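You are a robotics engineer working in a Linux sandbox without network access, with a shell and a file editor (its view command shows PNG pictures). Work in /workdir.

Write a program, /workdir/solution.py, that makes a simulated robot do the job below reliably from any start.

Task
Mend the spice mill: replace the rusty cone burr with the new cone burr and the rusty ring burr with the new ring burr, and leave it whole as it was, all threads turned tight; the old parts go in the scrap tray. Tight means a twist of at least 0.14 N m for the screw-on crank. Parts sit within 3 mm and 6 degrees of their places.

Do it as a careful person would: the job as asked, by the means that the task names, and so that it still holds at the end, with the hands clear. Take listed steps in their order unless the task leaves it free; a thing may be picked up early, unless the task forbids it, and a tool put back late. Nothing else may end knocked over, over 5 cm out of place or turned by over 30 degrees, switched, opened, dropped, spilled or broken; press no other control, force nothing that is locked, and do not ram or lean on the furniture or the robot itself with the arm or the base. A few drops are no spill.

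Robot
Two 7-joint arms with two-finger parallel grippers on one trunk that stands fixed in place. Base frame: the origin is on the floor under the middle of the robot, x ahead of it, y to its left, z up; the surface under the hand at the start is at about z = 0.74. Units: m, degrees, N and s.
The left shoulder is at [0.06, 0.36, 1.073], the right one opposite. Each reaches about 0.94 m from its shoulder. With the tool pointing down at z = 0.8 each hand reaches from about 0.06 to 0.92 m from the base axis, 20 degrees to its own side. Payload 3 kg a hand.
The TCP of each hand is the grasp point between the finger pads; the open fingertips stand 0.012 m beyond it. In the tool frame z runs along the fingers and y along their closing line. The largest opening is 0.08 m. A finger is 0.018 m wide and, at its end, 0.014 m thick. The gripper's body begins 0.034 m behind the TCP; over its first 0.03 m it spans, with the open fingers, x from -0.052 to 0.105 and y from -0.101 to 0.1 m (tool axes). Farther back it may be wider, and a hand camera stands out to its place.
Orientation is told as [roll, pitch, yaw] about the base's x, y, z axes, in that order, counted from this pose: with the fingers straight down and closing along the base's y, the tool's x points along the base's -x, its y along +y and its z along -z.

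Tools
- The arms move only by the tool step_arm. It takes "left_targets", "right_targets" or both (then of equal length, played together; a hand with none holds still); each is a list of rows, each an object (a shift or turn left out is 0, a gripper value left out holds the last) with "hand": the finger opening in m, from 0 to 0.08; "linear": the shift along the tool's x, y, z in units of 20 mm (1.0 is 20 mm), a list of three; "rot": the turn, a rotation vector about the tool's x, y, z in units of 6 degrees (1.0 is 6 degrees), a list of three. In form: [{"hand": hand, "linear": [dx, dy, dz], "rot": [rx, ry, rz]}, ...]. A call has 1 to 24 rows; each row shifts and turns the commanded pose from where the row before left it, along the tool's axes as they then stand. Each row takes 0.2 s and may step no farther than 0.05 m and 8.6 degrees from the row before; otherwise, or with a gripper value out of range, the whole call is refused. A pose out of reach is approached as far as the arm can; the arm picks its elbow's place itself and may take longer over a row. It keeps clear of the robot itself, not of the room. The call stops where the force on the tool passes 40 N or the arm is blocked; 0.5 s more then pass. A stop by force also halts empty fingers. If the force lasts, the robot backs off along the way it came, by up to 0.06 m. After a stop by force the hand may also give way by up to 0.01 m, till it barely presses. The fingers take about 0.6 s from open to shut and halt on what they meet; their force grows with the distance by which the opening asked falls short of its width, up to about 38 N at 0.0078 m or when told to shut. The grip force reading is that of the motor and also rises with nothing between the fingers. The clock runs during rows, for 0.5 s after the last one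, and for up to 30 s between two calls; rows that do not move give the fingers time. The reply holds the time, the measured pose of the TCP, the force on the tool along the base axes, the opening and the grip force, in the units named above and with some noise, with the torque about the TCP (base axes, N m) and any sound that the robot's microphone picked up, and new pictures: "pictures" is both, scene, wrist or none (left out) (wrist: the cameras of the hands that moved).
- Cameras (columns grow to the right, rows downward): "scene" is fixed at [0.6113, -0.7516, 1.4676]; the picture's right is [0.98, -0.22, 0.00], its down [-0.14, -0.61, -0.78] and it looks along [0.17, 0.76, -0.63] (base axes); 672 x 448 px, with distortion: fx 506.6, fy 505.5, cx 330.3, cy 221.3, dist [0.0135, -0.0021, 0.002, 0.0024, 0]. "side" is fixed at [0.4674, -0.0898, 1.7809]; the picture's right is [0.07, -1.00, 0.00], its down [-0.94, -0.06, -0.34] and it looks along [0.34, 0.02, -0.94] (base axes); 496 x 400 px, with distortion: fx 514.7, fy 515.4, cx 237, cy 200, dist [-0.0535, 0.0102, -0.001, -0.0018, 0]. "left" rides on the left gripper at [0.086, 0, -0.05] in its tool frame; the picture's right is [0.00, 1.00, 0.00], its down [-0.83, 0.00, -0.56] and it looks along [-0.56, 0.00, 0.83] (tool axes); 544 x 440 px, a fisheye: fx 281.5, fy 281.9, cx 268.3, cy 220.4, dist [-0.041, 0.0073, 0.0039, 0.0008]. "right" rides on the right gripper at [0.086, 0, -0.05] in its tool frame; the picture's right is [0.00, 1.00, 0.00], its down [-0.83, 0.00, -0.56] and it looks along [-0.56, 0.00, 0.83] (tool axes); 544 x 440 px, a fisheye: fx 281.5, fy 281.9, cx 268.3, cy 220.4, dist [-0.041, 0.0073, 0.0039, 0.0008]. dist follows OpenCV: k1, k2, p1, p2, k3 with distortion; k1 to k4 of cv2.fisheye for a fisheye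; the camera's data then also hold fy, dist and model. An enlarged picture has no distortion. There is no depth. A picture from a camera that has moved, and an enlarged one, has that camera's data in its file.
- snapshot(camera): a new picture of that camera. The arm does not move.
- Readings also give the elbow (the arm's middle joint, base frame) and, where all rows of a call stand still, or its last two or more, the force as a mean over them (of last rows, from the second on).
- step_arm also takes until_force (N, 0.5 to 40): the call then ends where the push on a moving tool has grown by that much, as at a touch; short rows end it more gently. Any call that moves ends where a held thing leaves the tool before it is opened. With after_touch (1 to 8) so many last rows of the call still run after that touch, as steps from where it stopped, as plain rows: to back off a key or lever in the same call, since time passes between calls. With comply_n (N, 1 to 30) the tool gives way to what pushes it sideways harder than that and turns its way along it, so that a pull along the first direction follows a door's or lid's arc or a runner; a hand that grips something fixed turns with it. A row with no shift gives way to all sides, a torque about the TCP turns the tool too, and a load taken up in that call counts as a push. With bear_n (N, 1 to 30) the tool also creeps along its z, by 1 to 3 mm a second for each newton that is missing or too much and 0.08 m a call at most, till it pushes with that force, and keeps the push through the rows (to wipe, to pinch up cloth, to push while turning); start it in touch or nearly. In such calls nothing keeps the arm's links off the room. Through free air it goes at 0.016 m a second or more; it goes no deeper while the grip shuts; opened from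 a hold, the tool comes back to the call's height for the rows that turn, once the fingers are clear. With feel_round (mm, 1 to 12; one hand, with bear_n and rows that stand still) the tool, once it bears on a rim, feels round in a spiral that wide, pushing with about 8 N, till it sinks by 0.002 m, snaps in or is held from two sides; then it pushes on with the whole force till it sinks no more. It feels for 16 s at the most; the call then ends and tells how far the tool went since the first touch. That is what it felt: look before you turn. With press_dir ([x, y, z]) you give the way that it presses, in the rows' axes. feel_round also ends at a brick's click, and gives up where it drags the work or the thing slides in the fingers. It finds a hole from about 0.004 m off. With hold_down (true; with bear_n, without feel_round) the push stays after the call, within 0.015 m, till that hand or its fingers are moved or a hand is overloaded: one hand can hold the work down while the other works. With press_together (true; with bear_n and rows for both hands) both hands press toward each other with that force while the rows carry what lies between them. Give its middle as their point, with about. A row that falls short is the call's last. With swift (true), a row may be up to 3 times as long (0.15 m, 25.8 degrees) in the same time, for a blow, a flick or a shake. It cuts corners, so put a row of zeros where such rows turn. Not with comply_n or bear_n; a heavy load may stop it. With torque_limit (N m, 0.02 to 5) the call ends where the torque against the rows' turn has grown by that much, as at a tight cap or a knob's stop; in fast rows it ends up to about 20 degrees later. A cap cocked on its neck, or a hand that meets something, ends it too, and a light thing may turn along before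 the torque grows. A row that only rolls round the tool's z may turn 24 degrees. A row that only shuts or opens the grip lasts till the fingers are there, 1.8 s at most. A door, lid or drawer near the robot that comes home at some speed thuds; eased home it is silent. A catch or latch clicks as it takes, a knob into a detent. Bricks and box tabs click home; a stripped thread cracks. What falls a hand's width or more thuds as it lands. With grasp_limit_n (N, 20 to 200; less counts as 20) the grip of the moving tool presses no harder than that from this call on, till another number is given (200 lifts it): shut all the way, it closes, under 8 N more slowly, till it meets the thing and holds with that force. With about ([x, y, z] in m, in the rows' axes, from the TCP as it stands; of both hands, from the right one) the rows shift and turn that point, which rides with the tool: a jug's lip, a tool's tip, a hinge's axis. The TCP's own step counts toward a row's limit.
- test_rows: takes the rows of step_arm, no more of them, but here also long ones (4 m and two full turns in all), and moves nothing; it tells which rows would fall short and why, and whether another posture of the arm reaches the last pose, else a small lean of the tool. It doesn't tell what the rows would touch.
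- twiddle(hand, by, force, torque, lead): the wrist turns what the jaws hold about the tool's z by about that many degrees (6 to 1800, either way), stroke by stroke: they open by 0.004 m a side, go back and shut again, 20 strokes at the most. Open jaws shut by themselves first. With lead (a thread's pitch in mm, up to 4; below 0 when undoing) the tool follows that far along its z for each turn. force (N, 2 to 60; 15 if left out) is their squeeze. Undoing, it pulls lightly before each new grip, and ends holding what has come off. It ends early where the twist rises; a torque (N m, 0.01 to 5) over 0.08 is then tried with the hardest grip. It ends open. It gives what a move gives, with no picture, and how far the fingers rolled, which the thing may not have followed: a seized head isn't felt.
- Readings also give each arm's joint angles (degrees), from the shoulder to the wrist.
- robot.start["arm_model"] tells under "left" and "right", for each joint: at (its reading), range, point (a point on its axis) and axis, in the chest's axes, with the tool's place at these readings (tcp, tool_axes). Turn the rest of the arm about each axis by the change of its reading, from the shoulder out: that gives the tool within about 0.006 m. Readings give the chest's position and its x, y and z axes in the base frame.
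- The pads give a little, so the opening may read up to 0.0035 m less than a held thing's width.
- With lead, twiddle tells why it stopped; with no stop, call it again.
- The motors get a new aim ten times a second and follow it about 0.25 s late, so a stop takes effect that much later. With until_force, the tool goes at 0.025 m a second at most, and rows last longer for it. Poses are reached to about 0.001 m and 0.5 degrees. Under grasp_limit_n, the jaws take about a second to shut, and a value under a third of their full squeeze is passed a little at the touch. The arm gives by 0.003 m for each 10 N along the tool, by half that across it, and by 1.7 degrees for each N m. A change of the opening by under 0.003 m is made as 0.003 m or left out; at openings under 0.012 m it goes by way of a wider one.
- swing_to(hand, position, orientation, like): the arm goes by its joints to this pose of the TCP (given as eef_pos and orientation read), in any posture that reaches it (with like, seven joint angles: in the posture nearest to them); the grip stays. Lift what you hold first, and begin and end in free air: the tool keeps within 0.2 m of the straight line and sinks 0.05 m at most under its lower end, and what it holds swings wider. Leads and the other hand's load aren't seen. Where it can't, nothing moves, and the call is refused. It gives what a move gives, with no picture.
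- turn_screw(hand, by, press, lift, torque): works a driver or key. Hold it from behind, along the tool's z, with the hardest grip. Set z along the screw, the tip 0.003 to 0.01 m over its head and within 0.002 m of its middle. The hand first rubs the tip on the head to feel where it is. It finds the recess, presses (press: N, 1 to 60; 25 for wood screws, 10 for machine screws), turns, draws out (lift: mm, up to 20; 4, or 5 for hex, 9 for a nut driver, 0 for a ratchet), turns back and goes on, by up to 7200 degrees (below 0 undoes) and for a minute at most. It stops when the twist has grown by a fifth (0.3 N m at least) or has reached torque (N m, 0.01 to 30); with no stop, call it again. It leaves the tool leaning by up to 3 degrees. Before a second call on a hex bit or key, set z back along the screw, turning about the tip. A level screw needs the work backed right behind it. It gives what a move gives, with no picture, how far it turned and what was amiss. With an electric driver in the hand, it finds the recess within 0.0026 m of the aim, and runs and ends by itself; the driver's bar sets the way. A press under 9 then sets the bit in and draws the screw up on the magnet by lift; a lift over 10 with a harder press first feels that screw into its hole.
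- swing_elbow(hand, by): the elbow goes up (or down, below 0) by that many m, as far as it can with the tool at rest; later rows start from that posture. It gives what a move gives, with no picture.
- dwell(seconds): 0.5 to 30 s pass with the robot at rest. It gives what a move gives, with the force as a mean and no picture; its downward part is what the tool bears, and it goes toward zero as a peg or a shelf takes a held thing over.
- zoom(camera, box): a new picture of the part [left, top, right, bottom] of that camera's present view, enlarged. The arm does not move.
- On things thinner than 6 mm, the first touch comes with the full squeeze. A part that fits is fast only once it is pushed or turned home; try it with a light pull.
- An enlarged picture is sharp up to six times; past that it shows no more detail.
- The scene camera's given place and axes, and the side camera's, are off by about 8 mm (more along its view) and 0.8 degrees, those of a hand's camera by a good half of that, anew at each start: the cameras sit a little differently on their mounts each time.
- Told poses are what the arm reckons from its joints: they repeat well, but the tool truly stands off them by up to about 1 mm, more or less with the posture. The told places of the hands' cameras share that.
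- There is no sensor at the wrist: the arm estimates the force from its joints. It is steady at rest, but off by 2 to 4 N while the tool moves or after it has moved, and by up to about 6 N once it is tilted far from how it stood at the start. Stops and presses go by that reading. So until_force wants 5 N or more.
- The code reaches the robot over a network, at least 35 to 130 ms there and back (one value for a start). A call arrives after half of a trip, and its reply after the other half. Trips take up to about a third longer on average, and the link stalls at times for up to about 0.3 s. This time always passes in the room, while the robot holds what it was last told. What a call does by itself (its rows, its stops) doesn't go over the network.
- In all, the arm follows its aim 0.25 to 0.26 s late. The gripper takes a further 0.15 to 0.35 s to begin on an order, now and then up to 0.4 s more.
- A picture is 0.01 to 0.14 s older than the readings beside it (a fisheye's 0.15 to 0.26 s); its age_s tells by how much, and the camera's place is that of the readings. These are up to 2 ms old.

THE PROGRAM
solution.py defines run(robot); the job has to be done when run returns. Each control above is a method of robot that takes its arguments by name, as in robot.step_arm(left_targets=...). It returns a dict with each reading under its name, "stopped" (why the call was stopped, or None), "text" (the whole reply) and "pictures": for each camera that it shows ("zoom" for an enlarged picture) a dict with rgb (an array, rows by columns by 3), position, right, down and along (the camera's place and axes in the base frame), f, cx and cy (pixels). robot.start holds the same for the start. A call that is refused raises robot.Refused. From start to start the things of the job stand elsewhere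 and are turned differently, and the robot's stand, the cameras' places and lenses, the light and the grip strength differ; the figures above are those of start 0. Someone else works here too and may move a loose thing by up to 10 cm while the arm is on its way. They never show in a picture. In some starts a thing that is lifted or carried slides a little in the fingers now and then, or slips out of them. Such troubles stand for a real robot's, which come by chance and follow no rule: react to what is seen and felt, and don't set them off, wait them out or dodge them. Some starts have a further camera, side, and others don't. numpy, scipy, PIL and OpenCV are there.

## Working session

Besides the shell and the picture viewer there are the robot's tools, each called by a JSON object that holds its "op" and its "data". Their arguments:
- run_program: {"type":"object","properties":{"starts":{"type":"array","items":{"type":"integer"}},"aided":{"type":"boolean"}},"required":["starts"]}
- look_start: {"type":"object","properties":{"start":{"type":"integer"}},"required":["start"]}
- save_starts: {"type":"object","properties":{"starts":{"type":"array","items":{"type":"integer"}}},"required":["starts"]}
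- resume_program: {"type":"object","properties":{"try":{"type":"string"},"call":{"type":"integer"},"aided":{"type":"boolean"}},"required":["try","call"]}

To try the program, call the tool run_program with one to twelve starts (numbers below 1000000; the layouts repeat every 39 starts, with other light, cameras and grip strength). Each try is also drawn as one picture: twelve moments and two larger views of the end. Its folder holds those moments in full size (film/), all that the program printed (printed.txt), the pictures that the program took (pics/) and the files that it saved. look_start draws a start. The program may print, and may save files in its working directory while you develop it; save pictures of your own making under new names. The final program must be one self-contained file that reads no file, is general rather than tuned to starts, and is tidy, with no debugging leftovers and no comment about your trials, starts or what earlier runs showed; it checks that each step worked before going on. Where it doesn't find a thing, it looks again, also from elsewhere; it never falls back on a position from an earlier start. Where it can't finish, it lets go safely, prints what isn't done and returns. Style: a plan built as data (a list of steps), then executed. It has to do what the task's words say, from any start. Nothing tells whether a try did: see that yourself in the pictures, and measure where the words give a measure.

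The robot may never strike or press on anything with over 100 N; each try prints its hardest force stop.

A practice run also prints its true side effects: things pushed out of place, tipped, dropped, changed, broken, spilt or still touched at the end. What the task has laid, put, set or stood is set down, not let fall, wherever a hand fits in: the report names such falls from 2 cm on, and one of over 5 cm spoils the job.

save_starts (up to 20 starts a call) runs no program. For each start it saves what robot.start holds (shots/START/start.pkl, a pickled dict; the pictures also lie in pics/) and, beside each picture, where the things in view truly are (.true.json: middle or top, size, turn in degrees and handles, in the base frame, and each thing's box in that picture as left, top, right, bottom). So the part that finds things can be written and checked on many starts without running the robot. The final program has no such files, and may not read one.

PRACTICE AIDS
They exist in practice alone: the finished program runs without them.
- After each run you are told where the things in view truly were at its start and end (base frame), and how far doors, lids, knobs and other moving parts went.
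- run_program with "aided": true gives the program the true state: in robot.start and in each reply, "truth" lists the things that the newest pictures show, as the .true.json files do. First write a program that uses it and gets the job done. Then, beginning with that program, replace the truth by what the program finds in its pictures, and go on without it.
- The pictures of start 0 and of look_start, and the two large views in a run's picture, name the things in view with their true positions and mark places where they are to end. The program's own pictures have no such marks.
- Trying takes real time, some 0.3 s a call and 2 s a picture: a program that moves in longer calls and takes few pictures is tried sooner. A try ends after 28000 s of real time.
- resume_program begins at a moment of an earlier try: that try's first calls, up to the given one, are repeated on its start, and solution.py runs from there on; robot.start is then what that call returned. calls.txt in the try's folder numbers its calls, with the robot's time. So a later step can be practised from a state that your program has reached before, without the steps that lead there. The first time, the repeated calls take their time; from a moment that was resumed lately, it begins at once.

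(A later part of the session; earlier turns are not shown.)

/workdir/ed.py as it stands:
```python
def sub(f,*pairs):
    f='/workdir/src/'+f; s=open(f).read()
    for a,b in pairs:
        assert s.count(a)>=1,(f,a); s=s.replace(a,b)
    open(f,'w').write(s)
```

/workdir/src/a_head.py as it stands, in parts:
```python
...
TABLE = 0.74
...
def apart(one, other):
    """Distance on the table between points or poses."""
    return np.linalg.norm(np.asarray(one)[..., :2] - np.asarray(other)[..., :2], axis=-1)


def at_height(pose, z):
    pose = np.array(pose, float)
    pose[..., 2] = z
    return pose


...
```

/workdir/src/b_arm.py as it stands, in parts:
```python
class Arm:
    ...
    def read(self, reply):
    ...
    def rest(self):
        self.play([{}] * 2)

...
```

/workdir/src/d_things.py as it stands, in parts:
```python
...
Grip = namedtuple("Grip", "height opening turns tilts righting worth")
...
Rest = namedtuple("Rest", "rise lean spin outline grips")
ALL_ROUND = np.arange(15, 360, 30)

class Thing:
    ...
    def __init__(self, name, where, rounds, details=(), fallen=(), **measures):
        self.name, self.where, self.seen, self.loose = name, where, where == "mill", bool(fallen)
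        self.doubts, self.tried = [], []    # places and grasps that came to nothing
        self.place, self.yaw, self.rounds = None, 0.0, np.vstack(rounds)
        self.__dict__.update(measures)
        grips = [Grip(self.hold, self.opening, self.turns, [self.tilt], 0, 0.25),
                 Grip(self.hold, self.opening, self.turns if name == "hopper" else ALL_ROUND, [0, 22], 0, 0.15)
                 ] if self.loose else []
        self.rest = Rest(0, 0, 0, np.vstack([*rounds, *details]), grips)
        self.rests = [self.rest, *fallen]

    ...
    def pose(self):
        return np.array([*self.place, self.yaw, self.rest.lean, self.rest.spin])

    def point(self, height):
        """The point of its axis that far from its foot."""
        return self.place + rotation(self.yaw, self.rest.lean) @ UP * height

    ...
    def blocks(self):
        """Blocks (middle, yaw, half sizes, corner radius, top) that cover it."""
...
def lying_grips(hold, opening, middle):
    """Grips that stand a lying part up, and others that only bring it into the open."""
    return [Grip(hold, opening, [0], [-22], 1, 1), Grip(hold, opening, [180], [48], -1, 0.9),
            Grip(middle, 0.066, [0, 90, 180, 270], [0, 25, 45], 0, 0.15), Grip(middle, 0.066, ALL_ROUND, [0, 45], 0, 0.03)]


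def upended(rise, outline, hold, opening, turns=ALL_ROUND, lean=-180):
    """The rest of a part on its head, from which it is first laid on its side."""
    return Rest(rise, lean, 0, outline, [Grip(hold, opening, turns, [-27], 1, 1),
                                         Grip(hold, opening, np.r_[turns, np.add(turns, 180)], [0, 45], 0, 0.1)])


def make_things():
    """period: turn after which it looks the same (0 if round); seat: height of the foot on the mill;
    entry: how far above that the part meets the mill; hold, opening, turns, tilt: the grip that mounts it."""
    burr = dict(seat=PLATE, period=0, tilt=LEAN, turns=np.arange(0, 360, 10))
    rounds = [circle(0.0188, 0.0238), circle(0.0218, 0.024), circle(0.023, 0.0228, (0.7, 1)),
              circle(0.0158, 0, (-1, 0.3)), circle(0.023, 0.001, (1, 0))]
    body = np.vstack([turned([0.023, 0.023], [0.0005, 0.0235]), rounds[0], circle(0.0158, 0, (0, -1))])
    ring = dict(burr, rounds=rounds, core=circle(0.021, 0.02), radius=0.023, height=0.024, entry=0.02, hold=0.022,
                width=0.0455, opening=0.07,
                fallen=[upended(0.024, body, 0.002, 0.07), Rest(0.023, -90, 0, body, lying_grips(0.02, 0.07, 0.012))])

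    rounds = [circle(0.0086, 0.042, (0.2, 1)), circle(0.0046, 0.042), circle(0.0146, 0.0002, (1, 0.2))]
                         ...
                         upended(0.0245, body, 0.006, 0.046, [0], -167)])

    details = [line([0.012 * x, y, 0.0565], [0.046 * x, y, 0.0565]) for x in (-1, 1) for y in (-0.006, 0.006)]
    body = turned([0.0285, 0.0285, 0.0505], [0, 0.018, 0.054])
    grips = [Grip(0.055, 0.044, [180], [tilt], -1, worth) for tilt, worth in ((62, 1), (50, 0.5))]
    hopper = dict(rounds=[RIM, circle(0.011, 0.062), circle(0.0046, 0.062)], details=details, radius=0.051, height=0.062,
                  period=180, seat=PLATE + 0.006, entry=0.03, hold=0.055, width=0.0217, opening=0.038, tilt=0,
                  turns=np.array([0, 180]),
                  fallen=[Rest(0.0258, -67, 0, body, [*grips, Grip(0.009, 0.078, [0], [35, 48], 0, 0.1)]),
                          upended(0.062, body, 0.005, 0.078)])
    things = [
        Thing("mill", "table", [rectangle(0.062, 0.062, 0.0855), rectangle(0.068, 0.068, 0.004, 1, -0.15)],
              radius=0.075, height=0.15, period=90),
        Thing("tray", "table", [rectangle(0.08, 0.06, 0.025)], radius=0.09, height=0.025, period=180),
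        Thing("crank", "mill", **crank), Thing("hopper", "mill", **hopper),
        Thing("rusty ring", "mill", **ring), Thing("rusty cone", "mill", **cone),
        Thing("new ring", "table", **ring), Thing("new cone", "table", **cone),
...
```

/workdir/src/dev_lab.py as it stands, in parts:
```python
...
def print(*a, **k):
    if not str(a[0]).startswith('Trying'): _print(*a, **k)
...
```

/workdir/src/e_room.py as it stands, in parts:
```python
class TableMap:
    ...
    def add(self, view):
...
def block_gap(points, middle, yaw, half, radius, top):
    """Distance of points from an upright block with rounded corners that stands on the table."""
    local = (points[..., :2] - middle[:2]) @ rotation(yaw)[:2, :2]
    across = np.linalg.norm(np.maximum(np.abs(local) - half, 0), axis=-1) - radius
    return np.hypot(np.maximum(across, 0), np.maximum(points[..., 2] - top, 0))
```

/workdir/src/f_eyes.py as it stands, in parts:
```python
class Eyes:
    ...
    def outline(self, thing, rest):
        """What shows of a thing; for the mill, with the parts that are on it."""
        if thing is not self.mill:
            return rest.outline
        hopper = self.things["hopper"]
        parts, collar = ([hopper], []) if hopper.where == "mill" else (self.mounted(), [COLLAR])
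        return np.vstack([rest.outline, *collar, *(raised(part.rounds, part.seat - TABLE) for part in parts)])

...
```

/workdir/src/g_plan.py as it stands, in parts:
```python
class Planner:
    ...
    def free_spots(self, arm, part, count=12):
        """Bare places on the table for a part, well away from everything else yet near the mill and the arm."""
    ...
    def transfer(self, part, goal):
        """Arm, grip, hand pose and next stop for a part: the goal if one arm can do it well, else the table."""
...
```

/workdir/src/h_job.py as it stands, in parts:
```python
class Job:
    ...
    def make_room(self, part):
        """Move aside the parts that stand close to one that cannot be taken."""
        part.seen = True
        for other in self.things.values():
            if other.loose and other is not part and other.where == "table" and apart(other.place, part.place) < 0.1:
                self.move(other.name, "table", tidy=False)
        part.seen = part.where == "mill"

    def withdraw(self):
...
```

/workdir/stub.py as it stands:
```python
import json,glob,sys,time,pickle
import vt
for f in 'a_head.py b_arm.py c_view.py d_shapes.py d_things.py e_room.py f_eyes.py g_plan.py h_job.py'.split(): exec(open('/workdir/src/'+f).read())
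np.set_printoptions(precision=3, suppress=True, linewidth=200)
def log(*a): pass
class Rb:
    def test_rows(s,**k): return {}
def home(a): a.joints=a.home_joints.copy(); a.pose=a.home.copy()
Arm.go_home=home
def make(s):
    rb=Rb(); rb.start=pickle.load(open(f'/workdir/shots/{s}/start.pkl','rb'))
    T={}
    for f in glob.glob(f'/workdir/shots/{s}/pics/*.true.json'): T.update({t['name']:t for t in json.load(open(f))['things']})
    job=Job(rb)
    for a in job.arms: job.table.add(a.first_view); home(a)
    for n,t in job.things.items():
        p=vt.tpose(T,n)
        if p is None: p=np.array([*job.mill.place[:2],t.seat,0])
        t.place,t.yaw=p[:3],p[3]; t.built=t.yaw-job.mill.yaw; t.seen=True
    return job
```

```bash
cd /workdir; python3 - <<'EOF'
from ed import sub
sub('h_job.py',('''        part.seen = True
        for other''','''        for other'''),('''        part.seen = part.where == "mill"
''',''))
EOF
cat > t_cover.py <<'EOF'
from stub import *
import collections
rng=np.random.default_rng(int(sys.argv[1])); C=collections.Counter(); t0=time.time()
while time.time()-t0<400:
    s=int(rng.integers(0,20)); job=make(s); T=job.things; P=job.planner; arm=job.arms[0]
    for n in ('crank','hopper'):
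        T[n].where='hand'; sp=P.free_spots(arm,T[n])[0]; T[n].place=sp; T[n].where='table'
    for _ in range(3):
        name=rng.choice(['crank','hopper','new cone','new ring','rusty ring','rusty cone']); th=T[name]; keep=(th.place,th.where,th.rest,th.yaw)
        base=th.place if rng.random()<0.5 else job.mill.place
        th.rest=th.rests[rng.integers(1,len(th.rests))]; th.where='table'
        for k in range(200):
            th.yaw=rng.uniform(-180,180); th.place=at_height(base+rng.normal(0,0.07,3),TABLE+th.rest.rise)
            pts=th.rest.outline[:,:3]@Rotation.from_euler('ZYZ',th.pose()[3:],degrees=True).as_matrix().T+th.place
            if th.place[0]>0.33 and all(block_gap(pts,*b).min()>0.003 for o in T.values() if o is not th for b in o.blocks()): break
        try: a,g,grasp,stop=P.transfer(th,'table'); r='right' if g.righting else 'shift'
        except Blocked: r='NONE'; print(s,name,th.rest.lean,th.place.round(2),round(th.yaw),'gaps',{o.name:round(float(min(block_gap(th.point(th.height/2),*b) for b in o.blocks())),3) for o in T.values() if o is not th and apart(o.place,th.place)<0.17 and o.where=='table'},flush=True)
        C[name.split()[-1],th.rest.lean,r]+=1; th.place,th.where,th.rest,th.yaw=keep
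print(sorted(C.items(),key=str))
EOF
(OMP_NUM_THREADS=1 python3 t_cover.py 1 & OMP_NUM_THREADS=1 python3 t_cover.py 2; wait)
```

```text
11 rusty ring -90 [0.74 0.09 0.76] -71 gaps {}
7 rusty cone -98.5 [ 0.91 -0.04  0.75] -159 gaps {}
5 new cone -98.5 [0.71 0.18 0.75] -96 gaps {'mill': 0.077, 'tray': 0.037}
11 crank -90 [ 0.75 -0.02  0.75] 117 gaps {}
3 crank -167 [ 0.74 -0.02  0.76] -55 gaps {'mill': 0.046}
3 crank -167 [ 0.84 -0.2   0.76] 97 gaps {'new ring': 0.037}
15 rusty ring -180 [ 0.67 -0.14  0.76] 163 gaps {'mill': 0.048, 'new cone': 0.065}
18 hopper -67 [ 0.56 -0.06  0.77] 171 gaps {'mill': 0.056, 'new ring': 0.14, 'new cone': 0.017}
12 rusty cone -98.5 [0.72 0.03 0.75] 34 gaps {'mill': 0.038, 'new ring': 0.115}
7 new ring -90 [ 0.82 -0.01  0.76] 180 gaps {'mill': 0.032}
10 hopper -67 [ 0.9  -0.26  0.77] -104 gaps {}
5 crank -90 [0.72 0.07 0.75] 158 gaps {'mill': 0.029, 'tray': 0.093}
14 new cone -98.5 [ 0.89 -0.06  0.75] 126 gaps {'mill': 0.093, 'new ring': 0.131}
15 crank -90 [ 0.65 -0.08  0.75] 76 gaps {'mill': 0.032, 'new cone': 0.109}
7 crank -167 [ 0.65 -0.12  0.76] 131 gaps {'mill': 0.025, 'new ring': 0.121}
12 rusty cone -98.5 [ 0.6  -0.1   0.75] 1 gaps {'mill': 0.044, 'new ring': 0.1, 'new cone': 0.082}
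19 rusty ring -180 [ 0.86 -0.08  0.76] -51 gaps {'mill': 0.051}
5 rusty cone -98.5 [0.73 0.02 0.75] 84 gaps {'mill': 0.026}
4 rusty cone -98.5 [ 0.7  -0.07  0.75] -176 gaps {'mill': 0.028, 'new cone': 0.059}
4 rusty ring -90 [0.82 0.09 0.76] 28 gaps {}
0 crank -90 [0.85 0.01 0.75] -159 gaps {'mill': 0.046}
0 crank -90 [ 0.9  -0.1   0.75] 138 gaps {'mill': 0.047}
12 new ring -90 [ 0.86 -0.06  0.76] -131 gaps {}
11 rusty cone -98.5 [ 0.61 -0.05  0.75] 32 gaps {'mill': 0.028, 'new cone': 0.045}
10 crank -167 [ 0.71 -0.05  0.76] -85 gaps {'mill': 0.029}
6 rusty cone -98.5 [ 0.57 -0.05  0.75] -139 gaps {'mill': 0.059, 'hopper': 0.078, 'new cone': 0.08}
6 crank -90 [ 0.64 -0.01  0.75] 26 gaps {'mill': 0.028, 'hopper': 0.096, 'new cone': 0.098}
10 rusty cone -98.5 [ 0.97 -0.04  0.75] 89 gaps {}
10 rusty cone -98.5 [ 0.94 -0.13  0.75] 164 gaps {'mill': 0.091}
14 rusty cone -98.5 [ 0.87 -0.05  0.75] -49 gaps {'mill': 0.033, 'new ring': 0.127}
7 new cone -98.5 [0.8  0.03 0.75] 150 gaps {'mill': 0.047}
8 rusty cone -98.5 [ 0.73 -0.06  0.75] 56 gaps {'mill': 0.027, 'new cone': 0.063}
15 new cone -98.5 [ 0.76 -0.12  0.75] -81 gaps {}
4 crank -167 [0.71 0.13 0.76] -154 gaps {'mill': 0.035, 'tray': 0.081}
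0 rusty ring -180 [ 0.9  -0.01  0.76] 5 gaps {'mill': 0.042}
19 rusty cone -98.5 [ 0.89 -0.04  0.75] -14 gaps {}
19 new cone -98.5 [ 0.94 -0.43  0.75] 171 gaps {}
19 rusty ring -90 [ 0.89 -0.07  0.76] 43 gaps {'mill': 0.061}
6 rusty ring -180 [ 0.87 -0.16  0.76] -93 gaps {'mill': 0.059}
6 rusty ring -90 [ 0.83 -0.02  0.76] -131 gaps {'mill': 0.044}
6 hopper -67 [ 0.82 -0.02  0.77] 157 gaps {'mill': 0.047}
5 rusty cone -98.5 [0.85 0.05 0.75] -104 gaps {}
5 rusty cone -98.5 [ 0.73 -0.01  0.75] 83 gaps {'mill': 0.029}
10 rusty cone -98.5 [ 0.87 -0.03  0.75] 138 gaps {'mill': 0.02}
4 rusty ring -90 [ 0.79 -0.01  0.76] 69 gaps {'mill': 0.072, 'new cone': 0.125}
4 new cone -98.5 [ 0.63 -0.06  0.75] -28 gaps {'mill': 0.017}
7 rusty cone -98.5 [ 0.86 -0.1   0.75] -162 gaps {'mill': 0.052}
18 crank -167 [0.56 0.04 0.76] 138 gaps {'mill': 0.026, 'new cone': 0.118}
14 rusty ring -90 [0.91 0.09 0.76] 65 gaps {'mill': 0.052}
0 new cone -98.5 [ 0.71 -0.12  0.75] -14 gaps {'mill': 0.028, 'new ring': 0.083}
15 crank -90 [ 0.65 -0.05  0.75] 0 gaps {'mill': 0.018}
3 new ring -90 [ 0.55 -0.05  0.76] -159 gaps {'mill': 0.035, 'hopper': 0.083}
0 crank -90 [ 0.96 -0.06  0.75] 67 gaps {'mill': 0.084}
10 rusty ring -180 [ 0.91 -0.08  0.76] -140 gaps {'mill': 0.03}
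10 rusty ring -180 [0.93 0.01 0.76] -25 gaps {}
6 crank -167 [ 0.84 -0.01  0.76] -78 gaps {'mill': 0.045}
14 crank -167 [0.72 0.11 0.76] -100 gaps {'mill': 0.022, 'tray': 0.092, 'new cone': 0.154}
14 rusty cone -98.5 [0.91 0.1  0.75] -123 gaps {'mill': 0.092}
14 rusty cone -98.5 [0.8  0.11 0.75] -138 gaps {'mill': 0.03}
0 crank -167 [ 0.89 -0.08  0.76] 133 gaps {'mill': 0.025}
10 crank -90 [ 0.95 -0.08  0.75] 56 gaps {'mill': 0.064}
0 rusty ring -180 [ 0.77 -0.21  0.76] -62 gaps {'mill': 0.028, 'new ring': 0.041, 'new cone': 0.101}
0 rusty cone -98.5 [ 0.76 -0.24  0.75] -101 gaps {'mill': 0.04, 'new ring': 0.034, 'new cone': 0.088}
7 hopper -67 [ 0.49 -0.08  0.77] -172 gaps {'crank': 0.06}
7 rusty cone -98.5 [0.65 0.   0.75] -154 gaps {'mill': 0.026, 'tray': 0.098, 'hopper': 0.098}
4 new ring -180 [ 0.9  -0.19  0.76] 8 gaps {}
1 crank -167 [ 0.58 -0.15  0.76] 172 gaps {'mill': 0.033, 'new ring': 0.053}
16 hopper -67 [ 0.61 -0.05  0.77] -165 gaps {'mill': 0.046, 'new cone': 0.006}
14 rusty cone -98.5 [0.89 0.   0.75] 66 gaps {'mill': 0.041}
0 rusty ring -90 [ 0.91 -0.03  0.76] 166 gaps {'mill': 0.056}
7 crank -90 [ 0.66 -0.02  0.75] -37 gaps {'mill': 0.03, 'hopper': 0.072}
11 new ring -90 [ 0.64 -0.03  0.76] -133 gaps {'mill': 0.036, 'new cone': 0.101}
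0 new ring -180 [ 0.91 -0.1   0.76] 93 gaps {'mill': 0.044}
0 rusty ring -180 [ 0.91 -0.1   0.76] -114 gaps {'mill': 0.043}
0 hopper -67 [ 0.86 -0.22  0.77] 97 gaps {'mill': 0.07, 'new ring': 0.129, 'new cone': 0.139}
7 rusty cone -98.5 [ 0.84 -0.13  0.75] -26 gaps {'mill': 0.032}
15 crank -167 [ 0.65 -0.02  0.76] 123 gaps {'mill': 0.042}
9 rusty cone -98.5 [0.63 0.08 0.75] -28 gaps {'mill': 0.029, 'tray': 0.073}
19 rusty ring -90 [ 0.82 -0.04  0.76] -31 gaps {'mill': 0.041}
19 hopper -67 [ 0.93 -0.19  0.77] -155 gaps {}
19 new ring -90 [ 0.91 -0.1   0.76] -79 gaps {}
10 rusty ring -180 [ 0.91 -0.06  0.76] 139 gaps {'mill': 0.029}
18 crank -167 [ 0.36 -0.04  0.76] 101 gaps {'mill': 0.032}
13 crank -167 [0.51 0.03 0.76] -42 gaps {'mill': 0.021}
11 rusty ring -90 [0.76 0.01 0.76] 153 gaps {}
11 crank -167 [ 0.44 -0.03  0.76] -73 gaps {'mill': 0.035, 'new cone': 0.156}
0 hopper -67 [0.8  0.01 0.77] -165 gaps {'mill': 0.049, 'tray': 0.091}
7 new cone -98.5 [ 0.87 -0.1   0.75] 163 gaps {'mill': 0.068}
14 rusty ring -180 [ 0.82 -0.1   0.76] 97 gaps {'mill': 0.051, 'new ring': 0.053}
7 rusty ring -90 [ 0.64 -0.02  0.76] -48 gaps {'mill': 0.037, 'hopper': 0.063}
11 new cone -98.5 [0.66 0.06 0.75] 133 gaps {'mill': 0.044}
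11 crank -167 [ 0.48 -0.1   0.76] -14 gaps {'mill': 0.054, 'new ring': 0.146, 'new cone': 0.095}
10 rusty ring -90 [ 0.87 -0.22  0.76] 113 gaps {'mill': 0.048}
8 hopper -67 [ 0.71 -0.13  0.77] 139 gaps {'mill': 0.049, 'new ring': 0.134, 'new cone': 0.137}
19 rusty cone -98.5 [ 0.86 -0.09  0.75] 150 gaps {'mill': 0.04}
11 crank -90 [ 0.6  -0.11  0.75] -123 gaps {'mill': 0.063, 'new cone': 0.023}
14 hopper -180 [0.9  0.12 0.8 ] 129 gaps {'mill': 0.077}
14 rusty ring -180 [ 0.87 -0.05  0.76] 72 gaps {'mill': 0.05, 'new ring': 0.128}
0 new cone -98.5 [ 0.9  -0.08  0.75] 165 gaps {'mill': 0.052}
6 rusty ring -180 [ 0.84 -0.08  0.76] 117 gaps {'mill': 0.037}
19 rusty ring -180 [ 0.93 -0.31  0.76] -11 gaps {}
13 crank -90 [ 0.68 -0.05  0.75] 19 gaps {'mill': 0.012, 'new ring': 0.056, 'new cone': 0.128}
0 crank -90 [ 0.87 -0.2   0.75] 179 gaps {'mill': 0.035, 'new ring': 0.162}
18 hopper -67 [0.62 0.05 0.77] -161 gaps {'mill': 0.104, 'new cone': 0.146}
19 rusty ring -90 [ 0.84 -0.19  0.76] -160 gaps {'mill': 0.045, 'new ring': 0.135}
19 rusty ring -180 [ 0.81 -0.06  0.76] 160 gaps {'mill': 0.03}
6 rusty ring -90 [ 0.84 -0.05  0.76] 125 gaps {'mill': 0.041}
19 rusty ring -180 [ 0.88 -0.04  0.76] 46 gaps {'mill': 0.086}
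0 hopper -67 [ 0.93 -0.1   0.77] -175 gaps {'mill': 0.089}
8 rusty ring -90 [ 0.79 -0.01  0.76] 11 gaps {'new cone': 0.025}
19 crank -167 [ 0.93 -0.05  0.76] -90 gaps {}
[(('cone', -98.5, 'NONE'), 19), (('cone', -98.5, 'right'), 19), (('cone', -98.5, 'shift'), 56), (('crank', -167, 'NONE'), 9), (('crank', -167, 'right'), 7), (('crank', -167, 'shift'), 7), (('crank', -90, 'NONE'), 6), (('crank', -90, 'right'), 26), (('crank', -90, 'shift'), 17), (('hopper', -180, 'NONE'), 1), (('hopper', -180, 'right'), 30), (('hopper', -67, 'NONE'), 5), (('hopper', -67, 'right'), 19), (('hopper', -67, 'shift'), 5), (('ring', -180, 'NONE'), 10), (('ring', -180, 'right'), 57), (('ring', -180, 'shift'), 4), (('ring', -90, 'NONE'), 12), (('ring', -90, 'right'), 28), (('ring', -90, 'shift'), 26)]
[(('cone', -98.5, 'NONE'), 15), (('cone', -98.5, 'right'), 41), (('cone', -98.5, 'shift'), 56), (('crank', -167, 'NONE'), 7), (('crank', -167, 'right'), 4), (('crank', -167, 'shift'), 5), (('crank', -90, 'NONE'), 7), (('crank', -90, 'right'), 21), (('crank', -90, 'shift'), 19), (('hopper', -180, 'right'), 25), (('hopper', -67, 'NONE'), 6), (('hopper', -67, 'right'), 24), (('hopper', -67, 'shift'), 5), (('ring', -180, 'NONE'), 7), (('ring', -180, 'right'), 36), (('ring', -180, 'shift'), 6), (('ring', -90, 'NONE'), 7), (('ring', -90, 'right'), 24), (('ring', -90, 'shift'), 30)]
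```

```bash
cd /workdir; python3 - <<'EOF'
from ed import sub
sub('d_things.py',
('''            Grip(middle, 0.066, [0, 90, 180, 270], [0, 25, 45], 0, 0.15), Grip(middle, 0.066, ALL_ROUND, [0, 45], 0, 0.03)]''',
'''            Grip(middle, 0.066, [0, 90, 180, 270], ANY_TILT, 0, 0.15), Grip(middle, 0.066, ANY_TURN, ANY_TILT, 0, 0.02)]'''),
('''def upended(rise, outline, hold, opening, turns=ALL_ROUND, lean=-180):''','''def upended(rise, outline, hold, opening, turns=ANY_TURN, lean=-180):'''),
('''    return Rest(rise, lean, 0, outline, [Grip(hold, opening, turns, [-27], 1, 1),
                                         Grip(hold, opening, np.r_[turns, np.add(turns, 180)], [0, 45], 0, 0.1)])''',
'''    grips = [Grip(hold, opening, turns, [-27], 1, 1), Grip(hold, opening, [0, 180], ANY_TILT, 0, 0.15),
             Grip(hold, opening, ANY_TURN, ANY_TILT, 0, 0.02)]
    return Rest(rise, lean, 0, outline, grips)'''),
('ALL_ROUND = np.arange(15, 360, 30)','ANY_TURN, ANY_TILT = np.arange(0, 360, 10), [0, -22, 25, 45]'),
('''                 Grip(self.hold, self.opening, self.turns if name == "hopper" else ALL_ROUND, [0, 22], 0, 0.15)
''','''                 Grip(self.hold, self.opening, ANY_TURN if self.tilt else self.turns, [0, -22, 22], 0, 0.15)
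'''),
('turns=np.arange(0, 360, 10))','turns=ANY_TURN)'),
('Grip(0.009, 0.078, [0], [35, 48], 0, 0.1)','Grip(0.009, 0.078, [0, -20, 20], [35, 48], 0, 0.1)'))
s=open('t_cover.py').read()
s=s.replace("print(s,name,th.rest.lean","0 and print(s,name,th.rest.lean").replace("<400","<200").replace("th.place[0]>0.33","0.85>th.place[0]>0.33").replace("print(sorted(C.items(),key=str))","print({r:sum(v for k,v in C.items() if k[2]==r) for r in ('right','shift','NONE')},[(k[:2],v) for k,v in C.items() if k[2]=='NONE'])")
open('t_cover.py','w').write(s)
EOF
(OMP_NUM_THREADS=1 python3 t_cover.py 1 & OMP_NUM_THREADS=1 python3 t_cover.py 2; wait); ./mk
```

```text
{'right': 65, 'shift': 41, 'NONE': 5} [(('cone', -98.5), 1), (('hopper', -67), 2), (('ring', -90), 2)]
{'right': 56, 'shift': 55, 'NONE': 6} [(('cone', -98.5), 4), (('ring', -90), 1), (('ring', -180), 1)]
1247 ../solution.py
```

```bash
cd /workdir; ls; ls src; wc -l src/*.py; cat src/mk
```

```text
__pycache__
ba1.pkl
ba1.py
build.sh
devlib.py
ds.py
ed.py
ev.sh
kin0.py
lg.sh
m1.png
m2.png
map1.py
mk
mont.py
mounts.pkl
old
pics
pk.py
rel.py
runs
shots
solution.py
src
src_aided_bak
src_v1_bak
src_v2_bak
start0
stub.py
t_cal.py
t_cand.py
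t_cover.py
t_fp.py
t_full.py
t_hand.py
t_lie.py
t_map.py
t_mill.py
t_ov.py
t_plan.py
t_prof.py
t_prof2.py
t_red.py
t_scan.py
t_shots.py
t_sight.py
t_true.py
t_up.py
true.pkl
vis0.py
vt.py
a_head.py
b_arm.py
c_view.py
d_shapes.py
d_things.py
dev.py
dev_aided.py
dev_drop.py
dev_lab.py
e_room.py
f_eyes.py
g_plan.py
h_job.py
x_tight.py
x_undo.py
  110 src/a_head.py
  185 src/b_arm.py
  122 src/c_view.py
   44 src/d_shapes.py
  123 src/d_things.py
   34 src/dev.py
   72 src/dev_aided.py
   17 src/dev_drop.py
   41 src/dev_lab.py
   81 src/e_room.py
  132 src/f_eyes.py
  142 src/g_plan.py
  274 src/h_job.py
   28 src/x_tight.py
   23 src/x_undo.py
 1428 totalcat: src/mk: No such file or directory
```

```bash
cd /workdir; cat mk; cat src/a_head.py src/b_arm.py
```

```text
./build.sh a_head.py b_arm.py c_view.py d_shapes.py d_things.py e_room.py f_eyes.py g_plan.py h_job.py dev.py "$@"
"""Mend the spice mill: take it apart, swap both burrs, and build it up again.

Everything is found with the hand cameras, which are first calibrated on the hopper's rim.
A hand pose is [x, y, z, yaw, tilt] of the middle of the pads; a positive tilt raises the camera.
Lengths are in metres and angles in degrees.
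"""
from collections import namedtuple
from contextlib import suppress

import cv2
import numpy as np
from scipy.optimize import least_squares
from scipy.spatial.transform import Rotation

PLAN = [
    ("survey",),
    ("find", "mill"),
    ("calibrate", "left"),
    ("calibrate", "right"),
    ("find", "tray", "new ring", "new cone"),
    ("move", "crank", "table"),
    ("move", "hopper", "table"),
    ("move", "rusty ring", "tray"),
    ("move", "rusty cone", "tray"),
    ("move", "new cone", "mill"),
    ("move", "new ring", "mill"),
    ("move", "hopper", "mill"),
    ("move", "crank", "mill"),
    ("withdraw",),
]

TABLE = 0.74
TRAVEL = TABLE + 0.26       # height at which a hand and its load clear everything
PLATE = TABLE + 0.088       # top plate of the mill
SHAFT = TABLE + 0.168       # tip of the shaft
HUB = TABLE + 0.156         # top of the hopper's hub, where the tight crank sits
TRAY_FLOOR = TABLE + 0.004
KNOB = 0.063                # from the crank's hub to its knob
PITCH, TURNS = 0.00125, 6    # of the crank's thread
TIGHT = 0.2                 # twist that the crank has to resist, in N m
STROKE = 270                # a whole number of the flutes in the crank's hub
LEAN = 45                   # tilt that keeps the palm off the shaft while a burr is held
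TILTS = (-28, 50)           # tilts that keep camera and palm off the table
TOUCH = 7                   # force that counts as a touch, in N
PAD = 0.003                 # from the TCP to the middle of the pads
GRAZING = 0.1               # sine of the angle under which a face counts as seen edge-on
SEEN = 0.3                  # share of an outline that has to show where a thing is expected
FOUND = 0.42                # the same, where it is searched for
SURE = 0.6                  # the same, to look no further
LOOKOUTS = [("right", [0.45, -0.32, TABLE + 0.42, 0, -8]), ("left", [0.45, 0.22, TABLE + 0.42, 0, -8]),
            ("right", [0.62, -0.2, TABLE + 0.36, 30, 25]), ("left", [0.62, 0.1, TABLE + 0.36, -30, 25]),
            ("right", [0.55, -0.3, TABLE + 0.3, 90, 0]), ("left", [0.55, 0.2, TABLE + 0.3, -90, 0])]
# turn from the arm's heading, tilt, height of the hand, shift to its side
CALIBRATION_VIEWS = [(0, 0, TRAVEL + 0.12, 0), (0, 0, TRAVEL, 0.05), (80, 0, TRAVEL, -0.04),
                     (160, 0, TRAVEL + 0.02, 0), (170, LEAN, TRAVEL, 0.04), (100, LEAN, TRAVEL + 0.04, -0.03)]
UP = np.array([0.0, 0.0, 1.0])


class Trouble(Exception):
    """A step did not work as planned."""


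class Hopeless(Exception):
    """Trying again would not help."""


class Blocked(Trouble):
    """There is no way to take a part."""


class Moved(Trouble):
    """A thing was seen, but not quite where it was expected."""


def wrap(angle, period=360):
    return (angle + period / 2) % period - period / 2


def rotation(yaw, tilt=0.0):
    """Rotation matrices for a tilt about y followed by a turn about z."""
    angles = np.stack(np.broadcast_arrays(yaw, tilt), -1)
    matrices = Rotation.from_euler("ZY", angles.reshape(-1, 2), degrees=True).as_matrix()
    return matrices.reshape(angles.shape[:-1] + (3, 3))


def tool_axes(pose):
    return rotation(pose[..., 3], pose[..., 4]) * [-1, 1, -1]


def apart(one, other):
    """Distance on the table between points or poses."""
    return np.linalg.norm(np.asarray(one)[..., :2] - np.asarray(other)[..., :2], axis=-1)


def at_height(pose, z):
    pose = np.array(pose, float)
    pose[..., 2] = z
    return pose


def grid(*axes):
    return np.stack(np.meshgrid(*axes, indexing="ij"), -1).reshape(-1, len(axes))


def between(start, end, step=0.04, turn=8.0):
    """Evenly spaced poses that lead from start (left out) to end."""
    change = end - start
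    count = max(np.linalg.norm(change[..., :3], axis=-1).max() / step,
                np.linalg.norm(change[..., 3:], axis=-1).max() / turn, 1)
    return list(np.linspace(start, end, int(np.ceil(count)) + 1)[1:])


class Arm:
    """Readings, kinematics and motions of one arm."""

    def __init__(self, robot, hand):
        self.robot, self.hand = robot, hand
        self.side = 1 if hand == "left" else -1
        self.model = {key: np.array(value) for key, value in robot.start["arm_model"][hand].items()}
        self.chest = np.array(robot.start["chest position"])
        self.shoulder = self.chest + self.model["point"][0]
        self.mount = np.zeros(6)
        self.pose, self.load = np.zeros(5), None
        self.read(robot.start)
        self.first_view, self.first_pose = View(self, robot.start["pictures"][hand]), (self.pose[:3], self.axes)
        self.home = np.array([0.44, 0.4 * self.side, TRAVEL + 0.1, 0, 0])
        joints = self.joints[None]
        for pose in between(self.pose, self.home, 0.01):
            joints = self.follow(joints, pose[None])[0]
        self.home_joints = joints[0]

    def read(self, reply):
        value = lambda name: np.array(reply[f"{self.hand}_{name}"], float)
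        turned = Rotation.from_euler("xyz", value("orientation"), degrees=True)
        yaw, tilt, _ = turned.as_euler("ZYX", degrees=True)
        self.axes = turned.as_matrix() * [-1, 1, -1]
        self.pose = np.array([*value("eef_pos") + PAD * self.axes[:, 2],
                              self.pose[3] + wrap(yaw - self.pose[3]), tilt])
        self.joints = value("joint angles")
        self.width = float(value("gripper_width"))

    def chain(self, joints):
        """Pad position, tool axes, and each joint's point and axis, for many postures at once."""
        model = self.model
        turn, shift = np.tile(np.eye(3), (len(joints), 1, 1)), self.chest
        points, axes = [], []
        for angle, point, axis in zip(np.radians(joints - model["at"]).T, model["point"], model["axis"]):
            points.append(shift + turn @ point)
            axes.append(turn @ axis)
            turn = turn @ Rotation.from_rotvec(np.outer(angle, axis)).as_matrix()
            shift = points[-1] - turn @ point
        tool = turn @ model["tool_axes"].T
        return shift + turn @ model["tcp"] + PAD * tool[..., 2], tool, np.stack(points, 1), np.stack(axes, 1)

    def follow(self, joints, poses):
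        """Postures for poses near those of the given ones, and the degrees that their joints have to spare."""
        low, high = self.model["range"].T.copy()
        low[3] = 30     # the elbow is stretched here
        wanted = tool_axes(poses)
        damping = np.diag([1e-4, 1e-4, 2e-3, 1e-4, 1e-4, 1e-4, 1e-4])
        for _ in range(3):
            place, tool, points, axes = self.chain(joints)
            turn = Rotation.from_matrix(wanted @ tool.swapaxes(1, 2)).as_rotvec()
            error = np.hstack([poses[:, :3] - place, 0.3 * turn])
            slopes = np.concatenate([np.cross(axes, place[:, None] - points), 0.3 * axes], 2)
            pull = slopes @ error[..., None]
            pull[:, 2, 0] -= 2e-4 * np.radians(joints[:, 2])
            change = np.linalg.solve(slopes @ slopes.swapaxes(1, 2) + damping, pull)[..., 0]
            joints = np.clip(joints + np.degrees(change).clip(-15, 15), low, high)
        spare = np.minimum(joints - low, high - joints).min(1)
        return joints, np.where(np.linalg.norm(error, axis=1) < 0.004, spare, -1.0)

    def rows(self, poses):
        """The rows that lead from the present pose through the given ones."""
        rows, place, axes = [], self.pose[:3] - PAD * self.axes[:, 2], self.axes
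        for pose in poses:
            next_axes = tool_axes(pose)
            next_place = pose[:3] - PAD * next_axes[:, 2]
            turn = Rotation.from_matrix(axes.T @ next_axes).as_rotvec(degrees=True)
            rows.append({"linear": (axes.T @ (next_place - place) / 0.02).tolist(), "rot": (turn / 6).tolist()})
            place, axes = next_place, next_axes
        return rows

    def play(self, rows, yaw=None, **options):
        """Play rows that end at the given yaw; gives the reason for a stop, or None."""
        before = self.pose[3], self.joints[6]
        reply = self.robot.step_arm(**{f"{self.hand}_targets": rows}, **options)
        self.read(reply)
        if yaw is None or reply["stopped"]:
            yaw = before[0] + self.side * (self.joints[6] - before[1])
        self.pose[3] = yaw + wrap(self.pose[3] - yaw)
        return reply["stopped"]

    def through(self, *ends):
        """Move through free air along straight lines, and come to rest."""
        poses = [self.pose]
        for end in ends:
            poses += between(poses[-1], end, *((0.025, 6) if self.load else (0.04, 7.5)))
        poses = poses[1:] + poses[-1:] * 2
        rows = self.rows(poses)
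        for first in range(0, len(rows), 24):
            stop = self.play(rows[first:first + 24], poses[first:first + 24][-1][3])
            if stop:
                raise Trouble(f"the {self.hand} arm was stopped: {stop}")

    def settle(self, pose):
        """Move to a pose nearby and correct what is left over."""
        for _ in range(3):
            self.through(pose)
            if np.linalg.norm(self.pose[:3] - pose[:3]) < 0.0005:
                return
        if np.linalg.norm(self.pose[:3] - pose[:3]) > 0.003:
            raise Trouble(f"the {self.hand} hand does not reach its place")

    def travel(self, pose):
        """Rise, then cross the table to a pose that is high enough."""
        self.through(at_height(self.pose, max(self.pose[2], TRAVEL)), pose)

    def go_home(self):
        """Rise, draw back until there is a way to swing into the resting posture, and swing."""
        for _ in range(6):
            if np.abs(self.joints - self.home_joints).max() < 10:
                return
            self.rise()
            self.play(self.rows(between(self.pose, self.pose + (self.home - self.pose) * [0.3, 0.3, 0.7, 0.3, 0.3])))
            with suppress(self.robot.Refused):
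                reply = self.robot.swing_to(hand=self.hand, position=(self.home[:3] + PAD * UP).tolist(),
                                            orientation=[0, 0, 0], like=self.home_joints.tolist())
                self.pose[3] = 0
                self.read(reply)
                if not reply["stopped"]:
                    return
        if apart(self.pose, self.home) > 0.1:
            raise Trouble(f"the {self.hand} arm cannot get out of the way")

    def probe(self, pose, step=0.005, force=TOUCH):
        """Move slowly to a pose; tells whether a touch ended it early."""
        while np.linalg.norm(pose[:3] - self.pose[:3]) > 0.0015:
            poses = between(self.pose, pose, step)
            if self.play(self.rows(poses[:24]), until_force=force):
                self.rest()
                return True
            if len(poses) <= 24:
                break
        return False

    def rise(self):
        self.through(at_height(self.pose, max(self.pose[2], TRAVEL)))

    def feel(self):
        """Bear down and feel round for the hole that the held part belongs in."""
        self.play([{}] * 3, bear_n=8, feel_round=5, press_dir=(self.axes.T @ -UP).tolist())

    def rest(self):
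        self.play([{}] * 2)

    def grip(self, width):
        for _ in range(3):
            if not self.play([{"hand": width}, {}, {}]):
                return

    def let_go(self):
        self.load = None
        self.grip(min(self.width + 0.018, 0.08))

    def roll(self, angle, lead=0.0, per_row=24, **options):
        """Turn the upright hand, anticlockwise from above, rising by lead with each turn."""
        count = int(np.ceil(abs(angle) / per_row))
        row = {"rot": [0, 0, -angle / count / 6], "linear": [0, 0, -lead * angle / 360 / count / 0.02]}
        return self.play([row] * count, self.pose[3] + angle, **options)

    def roll_room(self):
        """How far the upright hand can still turn clockwise and anticlockwise."""
        return np.abs(np.sort(self.side * (self.model["range"][6] - self.joints[6]))).tolist()

    def snapshot(self):
        return View(self, self.robot.snapshot(camera=self.hand)["pictures"][self.hand])

    def pixels(self, pose, points):
        """Where points would lie in the camera's picture with the hand at a pose."""
        place, axes = self.first_pose
        return self.first_view.project(place + (points - pose[:3]) @ tool_axes(pose) @ axes.T)

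    def shows(self, pose, point, margin=0.2):
        """Whether the camera would have a point in view, that share of the picture from its sides and the palm."""
        column, row = self.pixels(pose, point) / self.first_view.size
        return margin < column < 1 - margin and 0.7 * margin < row < 0.8 - margin

    def look(self, point, radius):
        """An enlarged picture of the ball of that radius round a point."""
        pixels = self.pixels(self.pose, point + radius * np.vstack([np.eye(3), -np.eye(3), grid(*[[-0.57, 0.57]] * 3)]))
        size = self.first_view.size
        low = np.clip(pixels.min(0), 20, size - 60)
        box = [int(edge) for edge in (*low, *np.clip(pixels.max(0), low + 40, size - 20))]
        return View(self, self.robot.zoom(camera=self.hand, box=box)["pictures"]["zoom"])
```

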